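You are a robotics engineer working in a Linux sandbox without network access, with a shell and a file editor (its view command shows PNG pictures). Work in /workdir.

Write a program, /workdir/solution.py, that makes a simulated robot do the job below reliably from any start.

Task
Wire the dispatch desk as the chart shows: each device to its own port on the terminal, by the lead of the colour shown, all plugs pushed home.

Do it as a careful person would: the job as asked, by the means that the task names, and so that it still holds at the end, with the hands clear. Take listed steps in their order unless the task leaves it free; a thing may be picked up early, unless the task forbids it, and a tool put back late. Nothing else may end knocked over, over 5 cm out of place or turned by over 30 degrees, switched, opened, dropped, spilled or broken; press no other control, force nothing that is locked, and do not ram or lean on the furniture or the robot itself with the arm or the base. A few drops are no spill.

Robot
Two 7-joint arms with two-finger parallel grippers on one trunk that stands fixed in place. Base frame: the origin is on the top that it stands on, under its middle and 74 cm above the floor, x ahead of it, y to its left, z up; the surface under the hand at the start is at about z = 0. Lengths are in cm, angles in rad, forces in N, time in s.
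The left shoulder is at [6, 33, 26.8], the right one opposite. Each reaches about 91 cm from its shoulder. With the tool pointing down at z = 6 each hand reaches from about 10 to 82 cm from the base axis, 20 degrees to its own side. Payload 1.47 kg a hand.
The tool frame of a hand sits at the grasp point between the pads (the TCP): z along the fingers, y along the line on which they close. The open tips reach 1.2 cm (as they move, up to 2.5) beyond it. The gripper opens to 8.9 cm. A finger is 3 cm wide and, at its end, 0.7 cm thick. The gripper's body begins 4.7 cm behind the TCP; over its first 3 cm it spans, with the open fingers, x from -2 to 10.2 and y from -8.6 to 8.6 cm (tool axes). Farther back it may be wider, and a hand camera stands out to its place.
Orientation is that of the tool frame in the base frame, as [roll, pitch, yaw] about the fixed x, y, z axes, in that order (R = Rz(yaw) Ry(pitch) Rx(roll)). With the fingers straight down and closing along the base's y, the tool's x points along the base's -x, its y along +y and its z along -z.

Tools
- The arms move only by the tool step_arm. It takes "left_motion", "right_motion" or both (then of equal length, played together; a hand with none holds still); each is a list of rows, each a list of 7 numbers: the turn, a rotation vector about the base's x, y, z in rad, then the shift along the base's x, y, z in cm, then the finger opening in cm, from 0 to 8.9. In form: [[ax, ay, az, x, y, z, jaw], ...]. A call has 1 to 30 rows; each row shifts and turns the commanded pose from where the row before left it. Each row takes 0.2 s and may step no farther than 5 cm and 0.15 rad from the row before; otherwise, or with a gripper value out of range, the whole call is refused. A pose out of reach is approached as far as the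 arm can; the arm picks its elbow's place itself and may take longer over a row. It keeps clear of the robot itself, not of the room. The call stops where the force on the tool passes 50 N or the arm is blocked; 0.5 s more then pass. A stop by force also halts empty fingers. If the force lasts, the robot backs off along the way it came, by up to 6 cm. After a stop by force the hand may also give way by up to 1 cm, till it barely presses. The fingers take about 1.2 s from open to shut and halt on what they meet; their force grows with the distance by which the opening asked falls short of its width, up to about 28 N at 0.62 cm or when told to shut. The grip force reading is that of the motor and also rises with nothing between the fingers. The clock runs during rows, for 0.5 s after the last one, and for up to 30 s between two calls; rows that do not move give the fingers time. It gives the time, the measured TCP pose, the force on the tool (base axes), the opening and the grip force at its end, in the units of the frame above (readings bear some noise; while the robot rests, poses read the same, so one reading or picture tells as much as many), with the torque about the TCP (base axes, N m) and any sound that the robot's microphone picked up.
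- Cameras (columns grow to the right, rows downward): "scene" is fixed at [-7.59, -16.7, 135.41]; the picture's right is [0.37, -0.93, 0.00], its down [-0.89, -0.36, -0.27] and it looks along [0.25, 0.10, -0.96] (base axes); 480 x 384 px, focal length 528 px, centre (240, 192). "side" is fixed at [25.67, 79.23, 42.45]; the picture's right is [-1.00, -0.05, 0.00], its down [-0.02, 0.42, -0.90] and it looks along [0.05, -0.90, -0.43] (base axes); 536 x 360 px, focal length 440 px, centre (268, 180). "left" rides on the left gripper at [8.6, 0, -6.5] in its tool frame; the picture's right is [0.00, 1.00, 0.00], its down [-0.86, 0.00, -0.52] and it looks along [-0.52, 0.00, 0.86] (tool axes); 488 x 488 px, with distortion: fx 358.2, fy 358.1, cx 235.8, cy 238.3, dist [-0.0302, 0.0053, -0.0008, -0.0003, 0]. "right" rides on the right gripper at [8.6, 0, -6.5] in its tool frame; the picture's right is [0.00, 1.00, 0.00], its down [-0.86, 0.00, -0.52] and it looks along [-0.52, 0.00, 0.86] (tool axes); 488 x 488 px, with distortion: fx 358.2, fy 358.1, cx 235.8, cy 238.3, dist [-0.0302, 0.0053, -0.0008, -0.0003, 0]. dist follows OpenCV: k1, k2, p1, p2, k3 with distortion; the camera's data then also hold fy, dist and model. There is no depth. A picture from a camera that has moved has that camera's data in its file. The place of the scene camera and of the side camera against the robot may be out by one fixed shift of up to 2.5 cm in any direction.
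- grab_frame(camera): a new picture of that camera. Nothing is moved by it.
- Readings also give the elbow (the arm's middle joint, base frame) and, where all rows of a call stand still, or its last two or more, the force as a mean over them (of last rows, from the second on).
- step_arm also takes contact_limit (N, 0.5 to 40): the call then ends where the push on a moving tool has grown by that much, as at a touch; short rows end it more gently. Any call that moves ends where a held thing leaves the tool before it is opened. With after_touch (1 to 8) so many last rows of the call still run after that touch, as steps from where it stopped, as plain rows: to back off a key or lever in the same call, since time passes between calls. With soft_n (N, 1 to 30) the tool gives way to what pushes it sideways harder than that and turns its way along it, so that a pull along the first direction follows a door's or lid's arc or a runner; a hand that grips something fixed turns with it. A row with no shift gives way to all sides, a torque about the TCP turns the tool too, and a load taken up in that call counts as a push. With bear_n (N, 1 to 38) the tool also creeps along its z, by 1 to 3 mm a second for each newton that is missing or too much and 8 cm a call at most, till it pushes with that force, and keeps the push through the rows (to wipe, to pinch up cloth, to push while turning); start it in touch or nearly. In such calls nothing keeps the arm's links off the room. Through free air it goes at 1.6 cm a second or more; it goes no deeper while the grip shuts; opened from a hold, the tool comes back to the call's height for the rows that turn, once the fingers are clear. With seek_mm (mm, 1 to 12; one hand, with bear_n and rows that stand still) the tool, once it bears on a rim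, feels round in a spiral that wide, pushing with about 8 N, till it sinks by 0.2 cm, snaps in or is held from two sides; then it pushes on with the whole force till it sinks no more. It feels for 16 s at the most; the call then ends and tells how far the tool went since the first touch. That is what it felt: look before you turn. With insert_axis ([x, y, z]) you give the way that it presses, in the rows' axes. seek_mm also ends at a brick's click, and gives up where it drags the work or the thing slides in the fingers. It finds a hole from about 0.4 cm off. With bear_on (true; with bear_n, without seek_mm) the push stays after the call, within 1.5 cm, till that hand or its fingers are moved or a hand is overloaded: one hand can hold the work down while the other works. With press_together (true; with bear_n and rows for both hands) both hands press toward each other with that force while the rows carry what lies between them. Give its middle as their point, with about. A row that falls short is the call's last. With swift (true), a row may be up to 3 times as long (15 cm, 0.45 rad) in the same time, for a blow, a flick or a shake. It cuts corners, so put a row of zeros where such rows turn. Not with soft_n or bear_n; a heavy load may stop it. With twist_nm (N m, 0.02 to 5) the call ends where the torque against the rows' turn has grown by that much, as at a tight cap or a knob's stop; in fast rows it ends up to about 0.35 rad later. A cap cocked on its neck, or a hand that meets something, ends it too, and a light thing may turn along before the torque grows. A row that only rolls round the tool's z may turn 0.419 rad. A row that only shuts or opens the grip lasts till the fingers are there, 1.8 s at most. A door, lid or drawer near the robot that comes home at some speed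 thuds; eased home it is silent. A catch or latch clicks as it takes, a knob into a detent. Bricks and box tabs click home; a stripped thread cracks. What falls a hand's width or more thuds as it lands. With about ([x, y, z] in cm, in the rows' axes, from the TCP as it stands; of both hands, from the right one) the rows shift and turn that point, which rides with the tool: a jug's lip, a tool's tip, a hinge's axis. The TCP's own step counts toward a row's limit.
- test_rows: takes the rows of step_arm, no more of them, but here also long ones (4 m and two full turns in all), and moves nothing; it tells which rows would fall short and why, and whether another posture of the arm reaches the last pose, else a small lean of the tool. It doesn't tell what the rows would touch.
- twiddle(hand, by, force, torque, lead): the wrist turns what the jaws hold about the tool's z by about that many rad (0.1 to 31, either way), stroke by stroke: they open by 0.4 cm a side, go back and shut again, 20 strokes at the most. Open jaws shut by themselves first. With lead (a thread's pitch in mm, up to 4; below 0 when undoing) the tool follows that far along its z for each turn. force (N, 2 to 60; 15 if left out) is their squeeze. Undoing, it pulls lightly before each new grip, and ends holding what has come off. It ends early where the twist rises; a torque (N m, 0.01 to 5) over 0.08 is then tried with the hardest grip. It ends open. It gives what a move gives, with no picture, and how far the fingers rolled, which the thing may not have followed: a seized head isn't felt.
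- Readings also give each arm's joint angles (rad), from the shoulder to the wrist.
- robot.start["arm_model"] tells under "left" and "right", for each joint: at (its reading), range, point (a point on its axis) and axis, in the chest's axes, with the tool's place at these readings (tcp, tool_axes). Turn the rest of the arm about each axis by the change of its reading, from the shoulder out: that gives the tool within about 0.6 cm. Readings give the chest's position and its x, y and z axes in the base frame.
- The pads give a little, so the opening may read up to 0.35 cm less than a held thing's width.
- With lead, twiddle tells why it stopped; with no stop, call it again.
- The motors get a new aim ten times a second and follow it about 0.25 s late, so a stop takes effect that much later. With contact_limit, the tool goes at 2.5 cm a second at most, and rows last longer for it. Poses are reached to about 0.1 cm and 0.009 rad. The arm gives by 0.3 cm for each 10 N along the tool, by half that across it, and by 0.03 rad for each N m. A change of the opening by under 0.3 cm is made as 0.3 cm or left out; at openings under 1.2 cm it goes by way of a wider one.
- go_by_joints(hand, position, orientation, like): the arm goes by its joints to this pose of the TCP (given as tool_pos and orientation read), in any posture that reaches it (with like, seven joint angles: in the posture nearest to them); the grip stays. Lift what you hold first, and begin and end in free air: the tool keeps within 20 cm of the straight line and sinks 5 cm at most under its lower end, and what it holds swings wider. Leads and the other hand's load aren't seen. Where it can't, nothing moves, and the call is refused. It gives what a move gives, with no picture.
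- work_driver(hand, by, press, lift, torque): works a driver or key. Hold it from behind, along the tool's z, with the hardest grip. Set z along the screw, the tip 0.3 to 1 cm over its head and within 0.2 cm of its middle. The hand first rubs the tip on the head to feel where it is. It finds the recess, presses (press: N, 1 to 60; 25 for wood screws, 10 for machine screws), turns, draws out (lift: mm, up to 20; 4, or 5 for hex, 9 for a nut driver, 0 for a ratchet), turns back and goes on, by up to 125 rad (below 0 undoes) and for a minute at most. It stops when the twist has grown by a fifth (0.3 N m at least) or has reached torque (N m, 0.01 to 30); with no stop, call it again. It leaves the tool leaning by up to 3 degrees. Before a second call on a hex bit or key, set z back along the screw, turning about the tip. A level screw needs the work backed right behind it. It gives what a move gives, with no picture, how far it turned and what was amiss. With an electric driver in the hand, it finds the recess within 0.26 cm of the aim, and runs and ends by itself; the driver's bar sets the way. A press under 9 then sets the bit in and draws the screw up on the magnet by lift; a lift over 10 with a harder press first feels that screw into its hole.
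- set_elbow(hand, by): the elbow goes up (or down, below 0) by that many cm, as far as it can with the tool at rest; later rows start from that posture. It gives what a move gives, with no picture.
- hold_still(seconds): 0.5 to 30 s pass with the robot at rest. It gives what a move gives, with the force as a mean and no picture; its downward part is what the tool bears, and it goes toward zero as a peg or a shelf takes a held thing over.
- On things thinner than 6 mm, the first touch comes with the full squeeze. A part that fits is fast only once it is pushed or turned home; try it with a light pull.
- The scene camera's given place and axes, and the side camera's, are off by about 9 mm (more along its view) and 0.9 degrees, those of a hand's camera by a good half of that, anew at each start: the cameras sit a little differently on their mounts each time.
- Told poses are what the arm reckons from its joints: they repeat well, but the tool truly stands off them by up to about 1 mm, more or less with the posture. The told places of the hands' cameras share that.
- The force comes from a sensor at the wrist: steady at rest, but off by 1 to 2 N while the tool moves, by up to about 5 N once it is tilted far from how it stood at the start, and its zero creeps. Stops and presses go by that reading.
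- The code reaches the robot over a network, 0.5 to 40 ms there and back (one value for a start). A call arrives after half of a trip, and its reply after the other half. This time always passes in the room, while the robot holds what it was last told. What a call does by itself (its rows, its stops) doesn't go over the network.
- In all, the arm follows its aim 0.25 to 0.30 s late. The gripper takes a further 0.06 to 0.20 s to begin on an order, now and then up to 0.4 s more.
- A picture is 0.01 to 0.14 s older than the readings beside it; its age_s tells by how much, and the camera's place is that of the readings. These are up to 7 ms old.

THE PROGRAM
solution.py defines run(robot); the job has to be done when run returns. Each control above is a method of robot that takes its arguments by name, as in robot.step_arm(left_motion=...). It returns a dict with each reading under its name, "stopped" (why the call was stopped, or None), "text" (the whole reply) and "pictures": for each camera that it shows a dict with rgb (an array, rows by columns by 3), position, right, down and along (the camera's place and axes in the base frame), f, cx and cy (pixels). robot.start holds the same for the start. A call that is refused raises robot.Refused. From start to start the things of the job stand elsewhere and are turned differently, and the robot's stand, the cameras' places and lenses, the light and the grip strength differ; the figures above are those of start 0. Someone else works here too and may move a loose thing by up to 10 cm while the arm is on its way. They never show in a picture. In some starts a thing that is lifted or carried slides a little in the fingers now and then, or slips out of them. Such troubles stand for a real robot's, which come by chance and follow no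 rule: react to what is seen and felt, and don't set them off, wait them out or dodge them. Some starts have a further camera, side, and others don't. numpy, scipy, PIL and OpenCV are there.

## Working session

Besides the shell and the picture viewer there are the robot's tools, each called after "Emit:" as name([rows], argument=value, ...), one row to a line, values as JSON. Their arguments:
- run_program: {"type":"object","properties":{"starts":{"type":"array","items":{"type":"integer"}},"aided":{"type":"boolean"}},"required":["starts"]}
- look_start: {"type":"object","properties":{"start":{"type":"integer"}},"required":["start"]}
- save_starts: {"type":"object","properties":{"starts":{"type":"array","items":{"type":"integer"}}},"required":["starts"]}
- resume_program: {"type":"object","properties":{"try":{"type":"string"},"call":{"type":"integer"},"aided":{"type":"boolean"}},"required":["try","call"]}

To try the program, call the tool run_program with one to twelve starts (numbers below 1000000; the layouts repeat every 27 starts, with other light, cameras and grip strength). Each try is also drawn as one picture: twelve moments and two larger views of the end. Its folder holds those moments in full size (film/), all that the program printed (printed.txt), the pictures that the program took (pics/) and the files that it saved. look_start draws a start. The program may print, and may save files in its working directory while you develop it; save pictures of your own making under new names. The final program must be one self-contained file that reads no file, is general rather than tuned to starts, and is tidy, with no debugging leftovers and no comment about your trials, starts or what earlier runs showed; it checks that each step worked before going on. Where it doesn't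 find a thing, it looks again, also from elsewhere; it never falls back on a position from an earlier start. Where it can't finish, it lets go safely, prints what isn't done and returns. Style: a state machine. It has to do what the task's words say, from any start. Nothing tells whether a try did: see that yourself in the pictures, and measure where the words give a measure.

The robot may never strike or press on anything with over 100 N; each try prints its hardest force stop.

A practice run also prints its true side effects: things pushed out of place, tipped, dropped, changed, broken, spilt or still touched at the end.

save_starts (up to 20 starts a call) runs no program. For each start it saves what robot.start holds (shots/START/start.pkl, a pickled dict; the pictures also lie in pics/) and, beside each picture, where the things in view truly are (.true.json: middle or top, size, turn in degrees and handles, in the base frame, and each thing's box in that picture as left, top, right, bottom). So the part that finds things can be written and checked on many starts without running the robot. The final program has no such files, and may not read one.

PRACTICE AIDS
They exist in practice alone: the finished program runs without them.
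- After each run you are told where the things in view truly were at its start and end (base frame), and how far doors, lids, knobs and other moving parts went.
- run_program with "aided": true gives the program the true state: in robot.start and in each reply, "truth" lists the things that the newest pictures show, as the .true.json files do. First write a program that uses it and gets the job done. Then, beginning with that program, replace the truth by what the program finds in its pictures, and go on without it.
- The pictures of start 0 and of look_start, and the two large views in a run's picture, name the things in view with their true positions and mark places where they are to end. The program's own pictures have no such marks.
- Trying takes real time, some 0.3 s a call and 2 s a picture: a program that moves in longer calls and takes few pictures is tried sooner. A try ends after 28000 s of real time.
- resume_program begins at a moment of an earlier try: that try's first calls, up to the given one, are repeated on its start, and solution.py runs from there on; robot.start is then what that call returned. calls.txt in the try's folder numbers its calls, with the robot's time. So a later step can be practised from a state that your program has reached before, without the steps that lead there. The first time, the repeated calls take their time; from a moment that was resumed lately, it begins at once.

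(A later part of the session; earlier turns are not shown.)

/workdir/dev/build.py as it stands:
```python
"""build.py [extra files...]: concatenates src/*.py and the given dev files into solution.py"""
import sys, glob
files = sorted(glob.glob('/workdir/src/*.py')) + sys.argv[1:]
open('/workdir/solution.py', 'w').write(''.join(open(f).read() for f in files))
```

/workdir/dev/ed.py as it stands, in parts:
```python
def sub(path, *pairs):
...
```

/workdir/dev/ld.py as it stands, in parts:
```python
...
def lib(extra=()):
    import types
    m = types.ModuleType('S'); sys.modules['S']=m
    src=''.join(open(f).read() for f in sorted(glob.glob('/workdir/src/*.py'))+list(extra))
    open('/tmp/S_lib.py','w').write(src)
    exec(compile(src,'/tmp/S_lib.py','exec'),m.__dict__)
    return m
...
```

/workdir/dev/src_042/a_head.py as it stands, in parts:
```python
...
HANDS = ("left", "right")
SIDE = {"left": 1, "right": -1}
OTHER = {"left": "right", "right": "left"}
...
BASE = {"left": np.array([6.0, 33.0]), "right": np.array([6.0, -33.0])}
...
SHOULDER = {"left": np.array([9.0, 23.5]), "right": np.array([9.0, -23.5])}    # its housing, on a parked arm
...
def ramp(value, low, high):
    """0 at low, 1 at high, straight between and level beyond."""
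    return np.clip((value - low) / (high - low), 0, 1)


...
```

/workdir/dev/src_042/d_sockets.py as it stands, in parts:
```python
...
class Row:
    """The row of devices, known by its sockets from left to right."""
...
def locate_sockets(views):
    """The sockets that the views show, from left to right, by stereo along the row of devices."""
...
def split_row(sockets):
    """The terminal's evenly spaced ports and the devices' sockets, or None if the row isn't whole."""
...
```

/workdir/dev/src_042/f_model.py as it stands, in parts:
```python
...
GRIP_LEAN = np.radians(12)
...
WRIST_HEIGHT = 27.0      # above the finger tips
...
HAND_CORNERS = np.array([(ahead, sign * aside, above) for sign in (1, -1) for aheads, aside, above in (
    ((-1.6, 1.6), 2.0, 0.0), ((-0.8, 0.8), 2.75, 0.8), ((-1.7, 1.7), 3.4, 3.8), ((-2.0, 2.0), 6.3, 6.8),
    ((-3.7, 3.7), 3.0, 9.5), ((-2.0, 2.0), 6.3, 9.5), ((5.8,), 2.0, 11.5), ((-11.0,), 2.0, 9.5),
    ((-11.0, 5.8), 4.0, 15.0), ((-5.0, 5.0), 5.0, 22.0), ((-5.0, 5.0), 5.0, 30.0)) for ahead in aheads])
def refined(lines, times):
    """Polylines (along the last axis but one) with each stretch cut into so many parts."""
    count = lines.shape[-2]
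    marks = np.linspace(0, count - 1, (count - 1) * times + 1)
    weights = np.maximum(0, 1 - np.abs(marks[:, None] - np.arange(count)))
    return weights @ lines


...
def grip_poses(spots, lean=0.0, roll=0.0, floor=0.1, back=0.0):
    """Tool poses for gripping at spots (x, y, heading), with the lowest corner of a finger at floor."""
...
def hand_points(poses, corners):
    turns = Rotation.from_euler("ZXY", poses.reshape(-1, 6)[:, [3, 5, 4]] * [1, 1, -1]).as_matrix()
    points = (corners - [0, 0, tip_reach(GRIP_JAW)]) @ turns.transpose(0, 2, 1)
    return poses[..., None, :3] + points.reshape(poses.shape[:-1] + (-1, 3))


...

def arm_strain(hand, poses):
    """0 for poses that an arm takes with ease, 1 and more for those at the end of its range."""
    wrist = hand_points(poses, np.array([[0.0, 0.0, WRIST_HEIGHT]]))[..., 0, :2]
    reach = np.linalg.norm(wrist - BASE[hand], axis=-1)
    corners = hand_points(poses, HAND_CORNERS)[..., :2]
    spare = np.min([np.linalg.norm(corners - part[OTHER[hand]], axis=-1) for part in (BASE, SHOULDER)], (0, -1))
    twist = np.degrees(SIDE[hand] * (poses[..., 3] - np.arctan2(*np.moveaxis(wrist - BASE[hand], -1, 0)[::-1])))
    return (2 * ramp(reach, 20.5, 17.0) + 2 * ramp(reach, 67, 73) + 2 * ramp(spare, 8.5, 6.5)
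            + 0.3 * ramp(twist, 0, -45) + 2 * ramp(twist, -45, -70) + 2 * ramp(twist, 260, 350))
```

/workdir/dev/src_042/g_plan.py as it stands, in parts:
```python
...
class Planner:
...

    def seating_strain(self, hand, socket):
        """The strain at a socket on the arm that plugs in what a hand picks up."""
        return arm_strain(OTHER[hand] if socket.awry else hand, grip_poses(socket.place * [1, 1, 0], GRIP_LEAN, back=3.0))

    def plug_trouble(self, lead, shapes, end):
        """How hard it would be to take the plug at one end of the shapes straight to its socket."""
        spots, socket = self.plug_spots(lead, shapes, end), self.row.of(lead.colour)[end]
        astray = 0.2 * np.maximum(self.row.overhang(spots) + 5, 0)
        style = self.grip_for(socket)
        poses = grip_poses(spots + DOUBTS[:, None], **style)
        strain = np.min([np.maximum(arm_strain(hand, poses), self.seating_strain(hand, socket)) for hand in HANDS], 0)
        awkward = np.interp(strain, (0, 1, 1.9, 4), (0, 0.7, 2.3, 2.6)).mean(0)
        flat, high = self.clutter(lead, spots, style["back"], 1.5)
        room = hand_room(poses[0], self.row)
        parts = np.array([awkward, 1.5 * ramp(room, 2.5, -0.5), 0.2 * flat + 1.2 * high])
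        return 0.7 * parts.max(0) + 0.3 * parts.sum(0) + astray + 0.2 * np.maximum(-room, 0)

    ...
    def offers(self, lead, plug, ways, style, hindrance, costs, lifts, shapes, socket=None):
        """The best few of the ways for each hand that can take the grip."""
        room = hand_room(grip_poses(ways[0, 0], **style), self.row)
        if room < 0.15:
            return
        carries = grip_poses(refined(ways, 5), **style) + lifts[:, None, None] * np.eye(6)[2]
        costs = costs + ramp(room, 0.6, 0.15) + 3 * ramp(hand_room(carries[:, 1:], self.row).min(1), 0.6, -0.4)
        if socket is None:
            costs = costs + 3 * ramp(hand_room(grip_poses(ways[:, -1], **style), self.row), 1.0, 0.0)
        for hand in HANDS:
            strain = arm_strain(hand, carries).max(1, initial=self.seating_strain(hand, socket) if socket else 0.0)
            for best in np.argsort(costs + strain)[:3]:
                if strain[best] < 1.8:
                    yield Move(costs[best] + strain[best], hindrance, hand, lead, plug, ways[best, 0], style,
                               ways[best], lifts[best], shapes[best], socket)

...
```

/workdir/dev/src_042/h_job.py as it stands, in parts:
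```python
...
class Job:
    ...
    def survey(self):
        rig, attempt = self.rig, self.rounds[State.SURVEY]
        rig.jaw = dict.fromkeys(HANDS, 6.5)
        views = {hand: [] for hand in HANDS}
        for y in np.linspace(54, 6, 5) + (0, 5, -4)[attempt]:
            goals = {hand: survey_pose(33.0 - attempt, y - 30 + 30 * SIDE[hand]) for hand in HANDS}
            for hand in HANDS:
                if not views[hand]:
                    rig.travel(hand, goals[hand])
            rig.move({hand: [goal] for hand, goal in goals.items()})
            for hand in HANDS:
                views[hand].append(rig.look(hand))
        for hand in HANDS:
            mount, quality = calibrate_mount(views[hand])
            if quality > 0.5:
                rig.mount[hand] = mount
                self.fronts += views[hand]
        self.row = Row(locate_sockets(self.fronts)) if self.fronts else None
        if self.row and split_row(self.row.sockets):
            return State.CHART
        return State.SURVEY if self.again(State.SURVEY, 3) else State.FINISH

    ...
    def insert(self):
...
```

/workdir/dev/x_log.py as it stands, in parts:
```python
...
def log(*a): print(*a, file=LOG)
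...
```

```bash
cd /workdir; grep -h "refused" runs/042_*/log.txt | cut -c1-420 | head -40
```

```text
   refused left [[23, 12, 3, -80, 12, 0], [23, 12, 8, -80, 12, 0], [30, 2, 8, -80, 12, 0], [29, -18, 8, -48, 12, 0], [32, -19, 8, 0, 12, 0], [36, -19, 5, 0, 12, 0]] left hand would fall short: row 14, 15, 16, 17, 18, 19 (row 14: joint 1 at its end (1 is at the shoulder); short by 2.8 cm and 0.07 rad; another posture of the arm reaches the last pose)
   refused left [[23, 12, 3, -80, 12, 0], [23, 12, 8, -80, 12, 0], [30, 6, 8, -80, 12, 0], [29, -8, 8, -48, 12, 0], [32, -19, 8, 0, 12, 0], [36, -19, 5, 0, 12, 0]] left hand would fall short: row 14, 15, 16 (row 14: joint 1 at its end (1 is at the shoulder); short by 2.8 cm and 0.209 rad; another posture of the arm reaches the last pose)
   refused right [[14, -4, 3, 71, 12, 0], [14, -4, 8, 71, 12, 0], [30, 4, 8, 71, 12, 0], [29, 21, 8, 43, 12, 0], [32, 32, 8, 0, 12, 0], [36, 32, 5, 0, 12, 0]] right hand would fall short: row 13, 14, 15, 16, 17, 18 (row 13: joint 1 at its end (1 is at the shoulder); short by 1.3 cm and 0.035 rad; another posture of the arm reaches the last pose)
   refused right [[14, -4, 3, 71, 12, 0], [14, -4, 8, 71, 12, 0], [30, 6, 8, 71, 12, 0], [29, 31, 8, 43, 12, 0], [32, 32, 8, 0, 12, 0], [36, 32, 5, 0, 12, 0]] right hand would fall short: row 13, 14, 15, 16, 17, 18, 19 (row 13: joint 1 at its end (1 is at the shoulder); short by 5.0 cm and 0.087 rad; another posture of the arm reaches the last pose)
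   refused right [[14, -4, 3, 71, 12, 0], [14, -4, 8, 71, 12, 0], [30, 6, 8, 71, 12, 0], [29, 39, 8, 43, 12, 0], [32, 32, 8, 0, 12, 0], [36, 32, 5, 0, 12, 0]] right hand would fall short: row 13, 14, 15, 16, 17, 18, 19, 20, 21 (row 13: joint 1 at its end (1 is at the shoulder); short by 4.1 cm and 0.07 rad; another posture of the arm reaches the last pose)
   refused left [[14, 7, 3, -66, 12, 0], [14, 7, 8, -66, 12, 0], [30, -2, 8, -66, 12, 0], [29, -18, 8, -40, 12, 0], [32, -19, 8, 0, 12, 0], [36, -19, 5, 0, 12, 0]] left hand would fall short: row 14, 15, 16, 17, 18 (row 14: joint 1 at its end (1 is at the shoulder); short by 3.4 cm and 0.087 rad; another posture of the arm reaches the last pose)
   refused left [[14, 7, 3, -66, 12, 0], [14, 7, 8, -66, 12, 0], [30, 2, 8, -66, 12, 0], [29, -8, 8, -40, 12, 0], [32, -19, 8, 0, 12, 0], [36, -19, 5, 0, 12, 0]] left hand would fall short: row 15, 16, 17 (row 15: joint 1 at its end (1 is at the shoulder); short by 2.3 cm and 0.157 rad; another posture of the arm reaches the last pose)
   refused right [[23, -14, 3, 73, 12, 0], [23, -14, 8, 73, 12, 0], [30, -4, 8, 73, 12, 0], [29, 16, 8, 44, 12, 0], [32, 17, 8, 0, 12, 0], [36, 17, 6, 0, 12, 0]] right hand would fall short: row 14, 15, 16, 17, 18, 19 (row 14: joint 1 at its end (1 is at the shoulder); short by 1.3 cm and 0.035 rad; another posture of the arm reaches the last pose)
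   refused right [[23, -14, 3, 73, 12, 0], [23, -14, 8, 73, 12, 0], [30, -8, 8, 73, 12, 0], [29, 6, 8, 44, 12, 0], [32, 17, 8, 0, 12, 0], [36, 17, 6, 0, 12, 0]] right hand would fall short: row 14, 15, 16 (row 14: joint 1 at its end (1 is at the shoulder); short by 1.4 cm and 0.087 rad; another posture of the arm reaches the last pose)
   refused right [[23, -14, 3, 73, 12, 0], [23, -14, 8, 73, 12, 0], [30, -4, 8, 73, 12, 0], [29, 24, 8, 44, 12, 0], [32, 17, 8, 0, 12, 0], [36, 17, 6, 0, 12, 0]] right hand would fall short: row 14, 15, 16, 17, 18, 19, 20 (row 14: joint 1 at its end (1 is at the shoulder); short by 4.0 cm and 0.07 rad; another posture of the arm reaches the last pose)
   refused left [[22, -35, 3, -90, 12, 0], [22, -35, 8, -90, 12, 0], [30, -30, 8, -90, 12, 0], [29, -18, 8, -54, 12, 0], [32, -29, 8, 0, 12, 0], [36, -29, 5, 0, 12, 0]] left hand would fall short: row 5 (row 5: the arm would meet the robot's body; short by 1.5 cm and 0.0 rad; another posture of the arm reaches the last pose)
   refused left [[22, -35, 3, -90, 12, 0], [22, -35, 8, -90, 12, 0], [30, -36, 8, -90, 12, 0], [29, -36, 8, -54, 12, 0], [32, -29, 8, 0, 12, 0], [36, -29, 5, 0, 12, 0]] left hand would fall short: row 5 (row 5: the arm would meet the robot's body; short by 1.5 cm and 0.0 rad; another posture of the arm reaches the last pose)
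   refused left [[22, -35, 3, -90, 12, 0], [22, -35, 8, -90, 12, 0], [30, -33, 8, -90, 12, 0], [29, -28, 8, -54, 12, 0], [32, -29, 8, 0, 12, 0], [36, -29, 5, 0, 12, 0]] left hand would fall short: row 5 (row 5: the arm would meet the robot's body; short by 1.5 cm and 0.0 rad; another posture of the arm reaches the last pose)
   refused left [[18, 6, 3, -92, 12, 0], [18, 6, 8, -92, 12, 0], [18, 1, 8, -92, 12, 0], [17, -9, 8, -55, 12, 0], [33, -20, 8, 0, 12, 0], [37, -20, 5, 0, 12, 0]] left hand would fall short: row 12, 13, 14, 15 (row 12: joint 1 at its end (1 is at the shoulder); short by 2.4 cm and 0.122 rad; another posture of the arm reaches the last pose)
   refused left [[18, 6, 3, -92, 12, 0], [18, 6, 8, -92, 12, 0], [22, 1, 8, -92, 12, 0], [21, -9, 8, -55, 12, 0], [33, -20, 8, 0, 12, 0], [37, -20, 5, 0, 12, 0]] left hand would fall short: row 13, 14, 15, 16 (row 13: joint 1 at its end (1 is at the shoulder); short by 1.2 cm and 0.07 rad; another posture of the arm reaches the last pose)
   refused left [[18, 6, 3, -92, 12, 0], [18, 6, 8, -92, 12, 0], [23, -2, 8, -61, 12, 0], [27, -11, 8, -31, 12, 0], [33, -20, 8, 0, 12, 0], [37, -20, 5, 0, 12, 0]] left hand would fall short: row 13, 14, 15, 16 (row 13: joint 1 at its end (1 is at the shoulder); short by 0.7 cm and 0.035 rad; another posture of the arm reaches the last pose)
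   refused right [[17, -10, 3, 91, 12, 0], [17, -10, 8, 91, 12, 0], [22, -1, 8, 61, 12, 0], [27, 8, 8, 30, 12, 0], [32, 17, 8, 0, 12, 0], [36, 17, 5, 0, 12, 0]] right hand would fall short: row 14, 15, 16 (row 14: joint 1 at its end (1 is at the shoulder); short by 1.5 cm and 0.07 rad; another posture of the arm reaches the last pose)
   refused right [[17, -10, 3, 91, 12, 0], [17, -10, 8, 91, 12, 0], [18, -5, 8, 91, 12, 0], [17, 6, 8, 55, 12, 0], [32, 17, 8, 0, 12, 0], [36, 17, 5, 0, 12, 0]] right hand would fall short: row 14, 15, 16 (row 14: joint 1 at its end (1 is at the shoulder); short by 3.3 cm and 0.175 rad; another posture of the arm reaches the last pose)
   refused right [[17, -10, 3, 91, 12, 0], [17, -10, 8, 91, 12, 0], [22, -5, 8, 91, 12, 0], [21, 6, 8, 55, 12, 0], [32, 17, 8, 0, 12, 0], [36, 17, 5, 0, 12, 0]] right hand would fall short: row 14, 15, 16 (row 14: joint 1 at its end (1 is at the shoulder); short by 2.2 cm and 0.14 rad; another posture of the arm reaches the last pose)
   refused right [[15, 8, 2, 77, 0, 0], [15, 8, 7, 77, 0, 0], [15, -14, 7, 77, 0, 0], [15, -14, 2, 77, 0, 0]] right hand would fall short: row 4, 5 (row 4: joint 1 at its end (1 is at the shoulder); short by 0.6 cm and 0.0 rad; another posture of the arm reaches the last pose)
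   refused right [[15, 8, 2, 77, 0, 0], [15, 8, 7, 77, 0, 0], [15, -9, 7, 77, 0, 0], [15, -9, 2, 77, 0, 0]] right hand would fall short: row 4, 5 (row 4: joint 1 at its end (1 is at the shoulder); short by 0.6 cm and 0.0 rad; another posture of the arm reaches the last pose)
   refused right [[15, 8, 2, 77, 0, 0], [15, 8, 7, 77, 0, 0], [15, -2, 7, 48, 0, 0], [15, -2, 2, 48, 0, 0]] right hand would fall short: row 4, 5 (row 4: joint 1 at its end (1 is at the shoulder); short by 0.6 cm and 0.0 rad; another posture of the arm reaches the last pose)
   refused right [[19, -9, 3, 82, 12, 0], [19, -9, 8, 82, 12, 0], [23, 0, 8, 55, 12, 0], [28, 8, 8, 27, 12, 0], [32, 17, 8, 0, 12, 0], [36, 17, 5, 0, 12, 0]] right hand would fall short: row 12, 13 (row 12: joint 1 at its end (1 is at the shoulder); short by 5.0 cm and 0.227 rad; another posture of the arm reaches the last pose)
   refused right [[19, -9, 3, 82, 12, 0], [19, -9, 8, 82, 12, 0], [26, -4, 8, 82, 12, 0], [25, 6, 8, 49, 12, 0], [32, 17, 8, 0, 12, 0], [36, 17, 5, 0, 12, 0]] right hand would fall short: row 14, 15, 16 (row 14: joint 1 at its end (1 is at the shoulder); short by 1.6 cm and 0.105 rad; another posture of the arm reaches the last pose)
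   refused right [[19, -9, 3, 82, 12, 0], [19, -9, 8, 82, 12, 0], [26, -1, 8, 82, 12, 0], [25, 16, 8, 49, 12, 0], [32, 17, 8, 0, 12, 0], [36, 17, 5, 0, 12, 0]] right hand would fall short: row 13, 14, 15, 16, 17, 18 (row 13: joint 1 at its end (1 is at the shoulder); short by 1.7 cm and 0.052 rad; another posture of the arm reaches the last pose)
   refused right [[19, -9, 3, 82, 12, 0], [19, -9, 8, 82, 12, 0], [26, -1, 8, 82, 12, 0], [25, 16, 8, 49, 12, 0], [32, 17, 8, 0, 12, 0], [36, 17, 5, 0, 12, 0]] right hand would fall short: row 13, 14, 15, 16, 17, 18 (row 13: joint 1 at its end (1 is at the shoulder); short by 1.7 cm and 0.052 rad; another posture of the arm reaches the last pose)
   refused right [[19, -9, 3, 82, 12, 0], [19, -9, 8, 82, 12, 0], [23, 0, 8, 55, 12, 0], [28, 8, 8, 27, 12, 0], [32, 17, 8, 0, 12, 0], [36, 17, 5, 0, 12, 0]] right hand would fall short: row 12, 13 (row 12: joint 1 at its end (1 is at the shoulder); short by 5.0 cm and 0.227 rad; another posture of the arm reaches the last pose)
   refused right [[19, -9, 3, 82, 12, 0], [19, -9, 8, 82, 12, 0], [26, -4, 8, 82, 12, 0], [25, 6, 8, 49, 12, 0], [32, 17, 8, 0, 12, 0], [36, 17, 5, 0, 12, 0]] right hand would fall short: row 14, 15, 16 (row 14: joint 1 at its end (1 is at the shoulder); short by 1.6 cm and 0.105 rad; another posture of the arm reaches the last pose)
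   refused right [[16, -3, 3, 97, 12, 0], [16, -3, 8, 97, 12, 0], [22, 3, 8, 65, 12, 0], [27, 10, 8, 32, 12, 0], [32, 17, 8, 0, 12, 0], [36, 17, 5, 0, 12, 0]] right hand would fall short: row 14, 15, 16 (row 14: joint 1 at its end (1 is at the shoulder); short by 2.3 cm and 0.14 rad; another posture of the arm reaches the last pose)
   refused right [[16, -3, 3, 97, 12, 0], [16, -3, 8, 97, 12, 0], [18, 0, 8, 97, 12, 0], [17, 6, 8, 58, 12, 0], [32, 17, 8, 0, 12, 0], [36, 17, 5, 0, 12, 0]] right hand would fall short: row 14, 15, 16 (row 14: joint 1 at its end (1 is at the shoulder); short by 3.8 cm and 0.209 rad; another posture of the arm reaches the last pose)
   refused right [[16, -3, 3, 97, 12, 0], [16, -3, 8, 97, 12, 0], [22, 0, 8, 97, 12, 0], [21, 6, 8, 58, 12, 0], [32, 17, 8, 0, 12, 0], [36, 17, 5, 0, 12, 0]] right hand would fall short: row 15, 16, 17 (row 15: joint 1 at its end (1 is at the shoulder); short by 2.7 cm and 0.175 rad; another posture of the arm reaches the last pose)
   refused right [[11, -8, 3, 111, 12, 0], [11, -8, 8, 111, 12, 0], [30, 2, 8, 111, 12, 0], [30, 24, 8, 66, 12, 0], [32, 17, 8, 0, 12, 0], [36, 17, 5, 0, 12, 0]] right hand would fall short: row 9, 10, 11, 12, 15, 16, 17, 18, 19, 20, 21, 22 (row 9: joint 7 at its end (1 is at the shoulder); short by 4.3 cm and 0.0 rad; another posture of the arm reaches the last pose)
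   refused right [[11, -8, 3, 111, 12, 0], [11, -8, 8, 111, 12, 0], [18, 0, 8, 74, 12, 0], [25, 8, 8, 37, 12, 0], [32, 17, 8, 0, 12, 0], [36, 17, 5, 0, 12, 0]] right hand would fall short: row 14, 15, 16 (row 14: joint 1 at its end (1 is at the shoulder); short by 1.8 cm and 0.105 rad; another posture of the arm reaches the last pose)
   refused left [[34, 34, 27, 14, -15, 0], [41, 26, 26, -4, -11, 0], [45, 15, 26, -22, -6, 0], [46, 2, 26, -39, -2, 0], [43, -13, 26, -57, 3, 0], [34, -28, 25, -75, 7, 0], [21, -40, 25, -92, 12, 0]] left hand would fall short: row 15, 16, 17, 18, 19, 20, 21, 22, 23 (row 15: joint 1 at its end (1 is at the shoulder); short by 1.8 cm and 0.035 rad; no clear posture reaches the last pose from here; it does with the tool
   refused left [[22, -31, 2, 71, 0, 0], [22, -31, 4, 71, 0, 0], [31, -26, 4, 42, 0, 0], [31, -26, 2, 42, 0, 0]] left hand would fall short: row 1, 2, 3, 4, 5, 6 (row 1: the arm would meet the other arm; short by 0.8 cm and 0.0 rad; another posture of the arm reaches the last pose)
   refused left [[22, -31, 2, 71, 0, 0], [22, -31, 4, 71, 0, 0], [30, -17, 4, 71, 0, 0], [30, -17, 2, 71, 0, 0]] left hand would fall short: row 1, 2, 3, 4, 5 (row 1: the arm would meet the other arm; short by 0.8 cm and 0.0 rad; another posture of the arm reaches the last pose)
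   refused left [[22, -31, 2, 71, 0, 0], [22, -31, 4, 71, 0, 0], [27, -23, 4, 99, 0, 0], [27, -23, 2, 99, 0, 0]] left hand would fall short: row 1, 2, 3, 4, 5, 6, 7 (row 1: the arm would meet the other arm; short by 0.8 cm and 0.0 rad; another posture of the arm reaches the last pose)
   refused left [[23, 22, 3, 78, 0, 22], [23, 22, 5, 78, 0, 22], [17, 44, 5, 78, 0, 22], [17, 44, 3, 78, 0, 22]] left hand would fall short: row 9, 10, 11 (row 9: the arm would meet the robot's body; short by 3.7 cm and 0.0 rad; another posture of the arm reaches the last pose)
   refused left [[22, -35, 3, -97, 12, 0], [22, -35, 8, -97, 12, 0], [30, -28, 8, -97, 12, 0], [29, -13, 8, -58, 12, 0], [32, 2, 8, 0, 12, 0], [36, 2, 5, 0, 12, 0]] left hand would fall short: row 5 (row 5: the arm would meet the robot's body; short by 1.3 cm and 0.0 rad; another posture of the arm reaches the last pose)
   refused left [[22, -35, 3, -97, 12, 0], [22, -35, 8, -97, 12, 0], [30, -25, 8, -97, 12, 0], [29, -5, 8, -58, 12, 0], [32, 2, 8, 0, 12, 0], [36, 2, 5, 0, 12, 0]] left hand would fall short: row 5 (row 5: the arm would meet the robot's body; short by 1.3 cm and 0.0 rad; another posture of the arm reaches the last pose)
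```

```bash
cd /workdir; cat > dev/t_swing.py <<'EOF'
import sys,re,glob,ast; sys.path.insert(0,'/workdir/dev')
from data import *
S=lib()
def feat(hand,poses):
    p=S.refined(np.array(poses),8)
    wrist=S.hand_points(p,np.array([[0,0,27.]]))[...,0,:2]
    tw=np.degrees(S.SIDE[hand]*(p[:,3]-np.arctan2(*(wrist-S.BASE[hand]).T[::-1])))
    sw=np.minimum.accumulate(tw); ac=-S.SIDE[hand]*p[:,1]
    v=S.ramp(sw,0,-20)*S.ramp(ac,6,14); k=np.argmax(v+1e-3*ac)
    return v.max(),sw[k],ac[k]
rows=[]
for f in sorted(glob.glob('runs/02[259]_*/log.txt')+glob.glob('runs/042_*/log.txt')):
    t=open(f).read()
    for m in re.finditer(r'refused (\w+) (\[\[.*?\]\]) (.*)',t):
        if 'joint 1' in m.group(3):
            P=np.array(ast.literal_eval(m.group(2)),float); P[:,3:]/=57.3
            if len(P)<7: rows.append(('refused',)+feat(m.group(1),P))
    for blk in t.split('   MOVE ')[1:]:
        m=re.match(r"\d+ (\w)(\w)([LR])\d* cost \S+ way (\[\[.*?\]\]) style (\{.*?\})",blk)
        if not m or '== carry' not in blk: continue
        W=np.array(ast.literal_eval(m.group(4)))/[1,1,57.3]; st=ast.literal_eval(m.group(5)); hand={'L':'left','R':'right'}[m.group(3)]
        rows.append(('stopped' if 'joint 1 at its end' in blk.split('== look')[0] else 'ok',)+feat(hand,S.grip_poses(W,**st)))
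for kind in ('ok','stopped','refused'):
    r=np.array([x[1:] for x in rows if x[0]==kind]); print(kind,len(r),np.histogram(r[:,0],[0,.01,.2,.4,.6,.8,1.01])[0])
    if kind!='refused': print(r[r[:,0]>(.2 if kind=='ok' else -1)].round(1).tolist())
    else: print(r[r[:,0]<.4].round(0)[:,1:].tolist())
EOF
python3 dev/t_swing.py
```

```text
ok 853 [842   0   5   1   3   2]
[[0.4, -7.1, 19.0], [0.6, -11.8, 19.0], [0.9, -18.9, 27.9], [0.2, -31.5, 7.9], [0.8, -24.9, 12.0], [0.4, -7.7, 19.0], [0.8, -15.2, 36.1], [1.0, -28.9, 17.0], [0.3, -5.1, 35.9], [0.8, -26.1, 12.0], [0.3, -6.2, 35.9]]
stopped 4 [0 0 0 0 0 4]
[[1.0, -35.9, 17.0], [1.0, -24.5, 17.0], [1.0, -25.8, 17.0], [1.0, -20.7, 17.0]]
refused 63 [ 6  0  0  1  7 49]
[[-0.0, 8.0], [-0.0, 8.0], [-0.0, 8.0], [1.0, 8.0], [1.0, 8.0], [1.0, 8.0]]
```

```bash
cd /workdir; cat > /tmp/p.py <<'EOF'
import sys; sys.path.insert(0,'/workdir/dev')
from ed import sub
sub('src/f_model.py',
 (('def arm_strain',None),
'''def arm_strain(hand, paths):
    """0 for paths that an arm follows with ease, 1 and more for those that take it to the end of its range.

    A hand that is turned inward swings its elbow out, and after that it doesn't reach far across.
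    """
    wrist = hand_points(paths, np.array([[0.0, 0.0, WRIST_HEIGHT]]))[..., 0, :2] - BASE[hand]
    reach = np.linalg.norm(wrist, axis=-1)
    corners = hand_points(paths, HAND_CORNERS)[..., :2]
    spare = np.min([np.linalg.norm(corners - part[OTHER[hand]], axis=-1) for part in (BASE, SHOULDER)], (0, -1))
    twist = np.degrees(SIDE[hand] * (paths[..., 3] - np.arctan2(wrist[..., 1], wrist[..., 0])))
    swung = np.maximum.accumulate(ramp(twist, -8, -20), -1)
    return np.max(2 * ramp(reach, 20.5, 17.0) + 2 * ramp(reach, 67, 73) + 2 * ramp(spare, 8.5, 6.5)
                  + 0.3 * ramp(twist, 0, -45) + 2 * ramp(twist, -45, -70) + 2 * ramp(twist, 260, 350)
                  + 1.3 * swung * ramp(-SIDE[hand] * paths[..., 1], 6, 14), -1)
'''))
sub('src/g_plan.py',
 (('    def seating_strain','    def plug_trouble'),
'''    def errand_strain(self, hand, paths, socket):
        """The strain of following the paths and plugging in; a plug that is awry is plugged in by the other hand."""
        seat = grip_poses(socket.place[None] * [1, 1, 0], GRIP_LEAN, back=3.0)
        if socket.awry:
            return np.maximum(arm_strain(hand, paths), arm_strain(OTHER[hand], seat))
        return arm_strain(hand, np.concatenate([paths, np.broadcast_to(seat, paths[..., :1, :].shape)], -2))

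'''),
 ('np.min([np.maximum(arm_strain(hand, poses), self.seating_strain(hand, socket)) for hand in HANDS], 0)',
  'np.min([self.errand_strain(hand, poses[..., None, :], socket) for hand in HANDS], 0)'),
 ('arm_strain(hand, carries).max(1, initial=self.seating_strain(hand, socket) if socket else 0.0)',
  'self.errand_strain(hand, carries, socket) if socket else arm_strain(hand, carries)'))
sub('src/h_job.py',
 ('''        self.row = Row(locate_sockets(self.fronts)) if self.fronts else None
        if self.row and split_row(self.row.sockets):
''','''        sockets = locate_sockets(self.fronts) if self.fronts else []
        if split_row(sockets):
            self.row = Row(sockets)
'''))
EOF
python3 /tmp/p.py; grep -n "arm_strain" src/*.py dev/*.py; timeout 570 bash dev/mock.sh s2 ''; cat /tmp/s2.txt
```

```text
src/f_model.py:110:def arm_strain(hand, paths):
src/g_plan.py:157:            return np.maximum(arm_strain(hand, paths), arm_strain(OTHER[hand], seat))
src/g_plan.py:158:        return arm_strain(hand, np.concatenate([paths, np.broadcast_to(seat, paths[..., :1, :].shape)], -2))
src/g_plan.py:297:            strain = self.errand_strain(hand, carries, socket) if socket else arm_strain(hand, carries)
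dev/x_exp.py:19:        print(hand, y, centre[1].round(), ok, 'strain', arm_strain(hand, g).round(1), job.turn(), job.hand, round(spy.last['clock'] - t), [w for w in ('leant', 'out of reach', 'would meet', 'stopped') if w in rig.heard[n:]])
dev/x_turn.py:19:        log('reach', rig.reaches(hand, [moved(first, z=lift), moved(last, z=lift - 1), last]), hand_room(last, job.row), arm_strain(hand, last))
moves 184 buried 0
moves 191 buried 0
0 rp16 wc bp28 bp16 wI wI rp28 rI rI bI bI gp16 yI yI gI gI 45s
moves 184 buried 0
moves 191 buried 0
1 yp16 rp22 rp16 bI bI gp22 gI gc gI wI wI rI rI yI yI 45s
2 rp28 yp16 bI bI. wI. wI. rI rI gI gI yI yI 31s
3 bc wp28 yp wI(0.3) wI yI yI rI bc rI bI bI gI gI 36s
4 wc rp yp bp(2.3) bc wI wI bp16 yI(0.3) yI rI(0.6). rI gI gI bI bI 51s
5 bp gp28 wI wI yI yI bp16 rp16(2.2) rc bI rI rI bI gI gI 40s
6 bc yp22 wI wI(0.9) bp rI rI bI(0.9) bI yI yI 25s
7 wp16 yp bI bI gI gI yI yI rI. rI wI wI 33s
8 gc wp16 bp22 rc yp16 bI bI. gp. wI. wI. yI(0.8). yI. rp gI gI rI rI 49s
9 bp16 yp22 wI rp16 wI yI(0.9). yI bc rI rI bI bI gI gI 36s
10 bI bI. wI. wI. yI yI rI rI gI gI 23s
11 wp16 yp gp bp28 bc rI rI bI(1.6) bI. wI wI gI gI yI(0.9) yI(1.4) 47s
12 bI bI. wp16. wI. wI. rI. rc. rI. yp gI gI yI yI 32s
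13 wc yp28 rp bp16 bI(1.4) bI. wI. wI. yI gI gI yI rI rI 40s
14 rp22 rp bI bI wI wI yI yI rI rI gI gI 28s
15 yp16 wp16 yc bI bI gI gI wI(0.7) wI rI rI yI yI 36s
16 gp22 bc bp16 wp28 wI wI yI rp16 rI(0.8). yI(0.8) rI bI bI gI gI 42s
17 wp16 rp16 rp bI bI gp gI gI rI rI yI(0.3) yI wI wI 38s
18 rp16 bc wI wI rI gp16 rI yI bI yI bI gI gI 35s
19 rp28 bI. wI. wI. yp. yI. yI. gI(0.5).. bI. gI(0.6). rI rI 30s
20 rc wp bp28 gp16 bI(1.7) bI gI(1.4).. gI wI wI rI rI yI(1.5) yp yI 41s
21 bc rp28 yp16 wp16 gc rp(2.4) bI(1.6) bI(0.8) gp wI wI rI rI gI gI yI yI 55s
22 bp28 yp16 wI wI yI rp22 yI rI rI bI bI gI gI 36s
23 wp gp16 bc wI wI(1.9) bp rI rI gp22 gI gI yI yI bI bI 40s
24 wp16 yp16 bI bI. wI. wI. yI yI rI rI gI gI 33s
25 bp22 wp bp16 yI yI rp16 bI wI wI rI rI bI gI gI 41s
26 bp16 rc rc yc gp gI(1.0).. gI rc bI bI wI wI rI rI yI(1.4) yI 51s
```

```bash
cd /workdir; cp -r src dev/src_043; python3 dev/build.py dev/x_log.py dev/x_run.py
```

```text
(no output)
```

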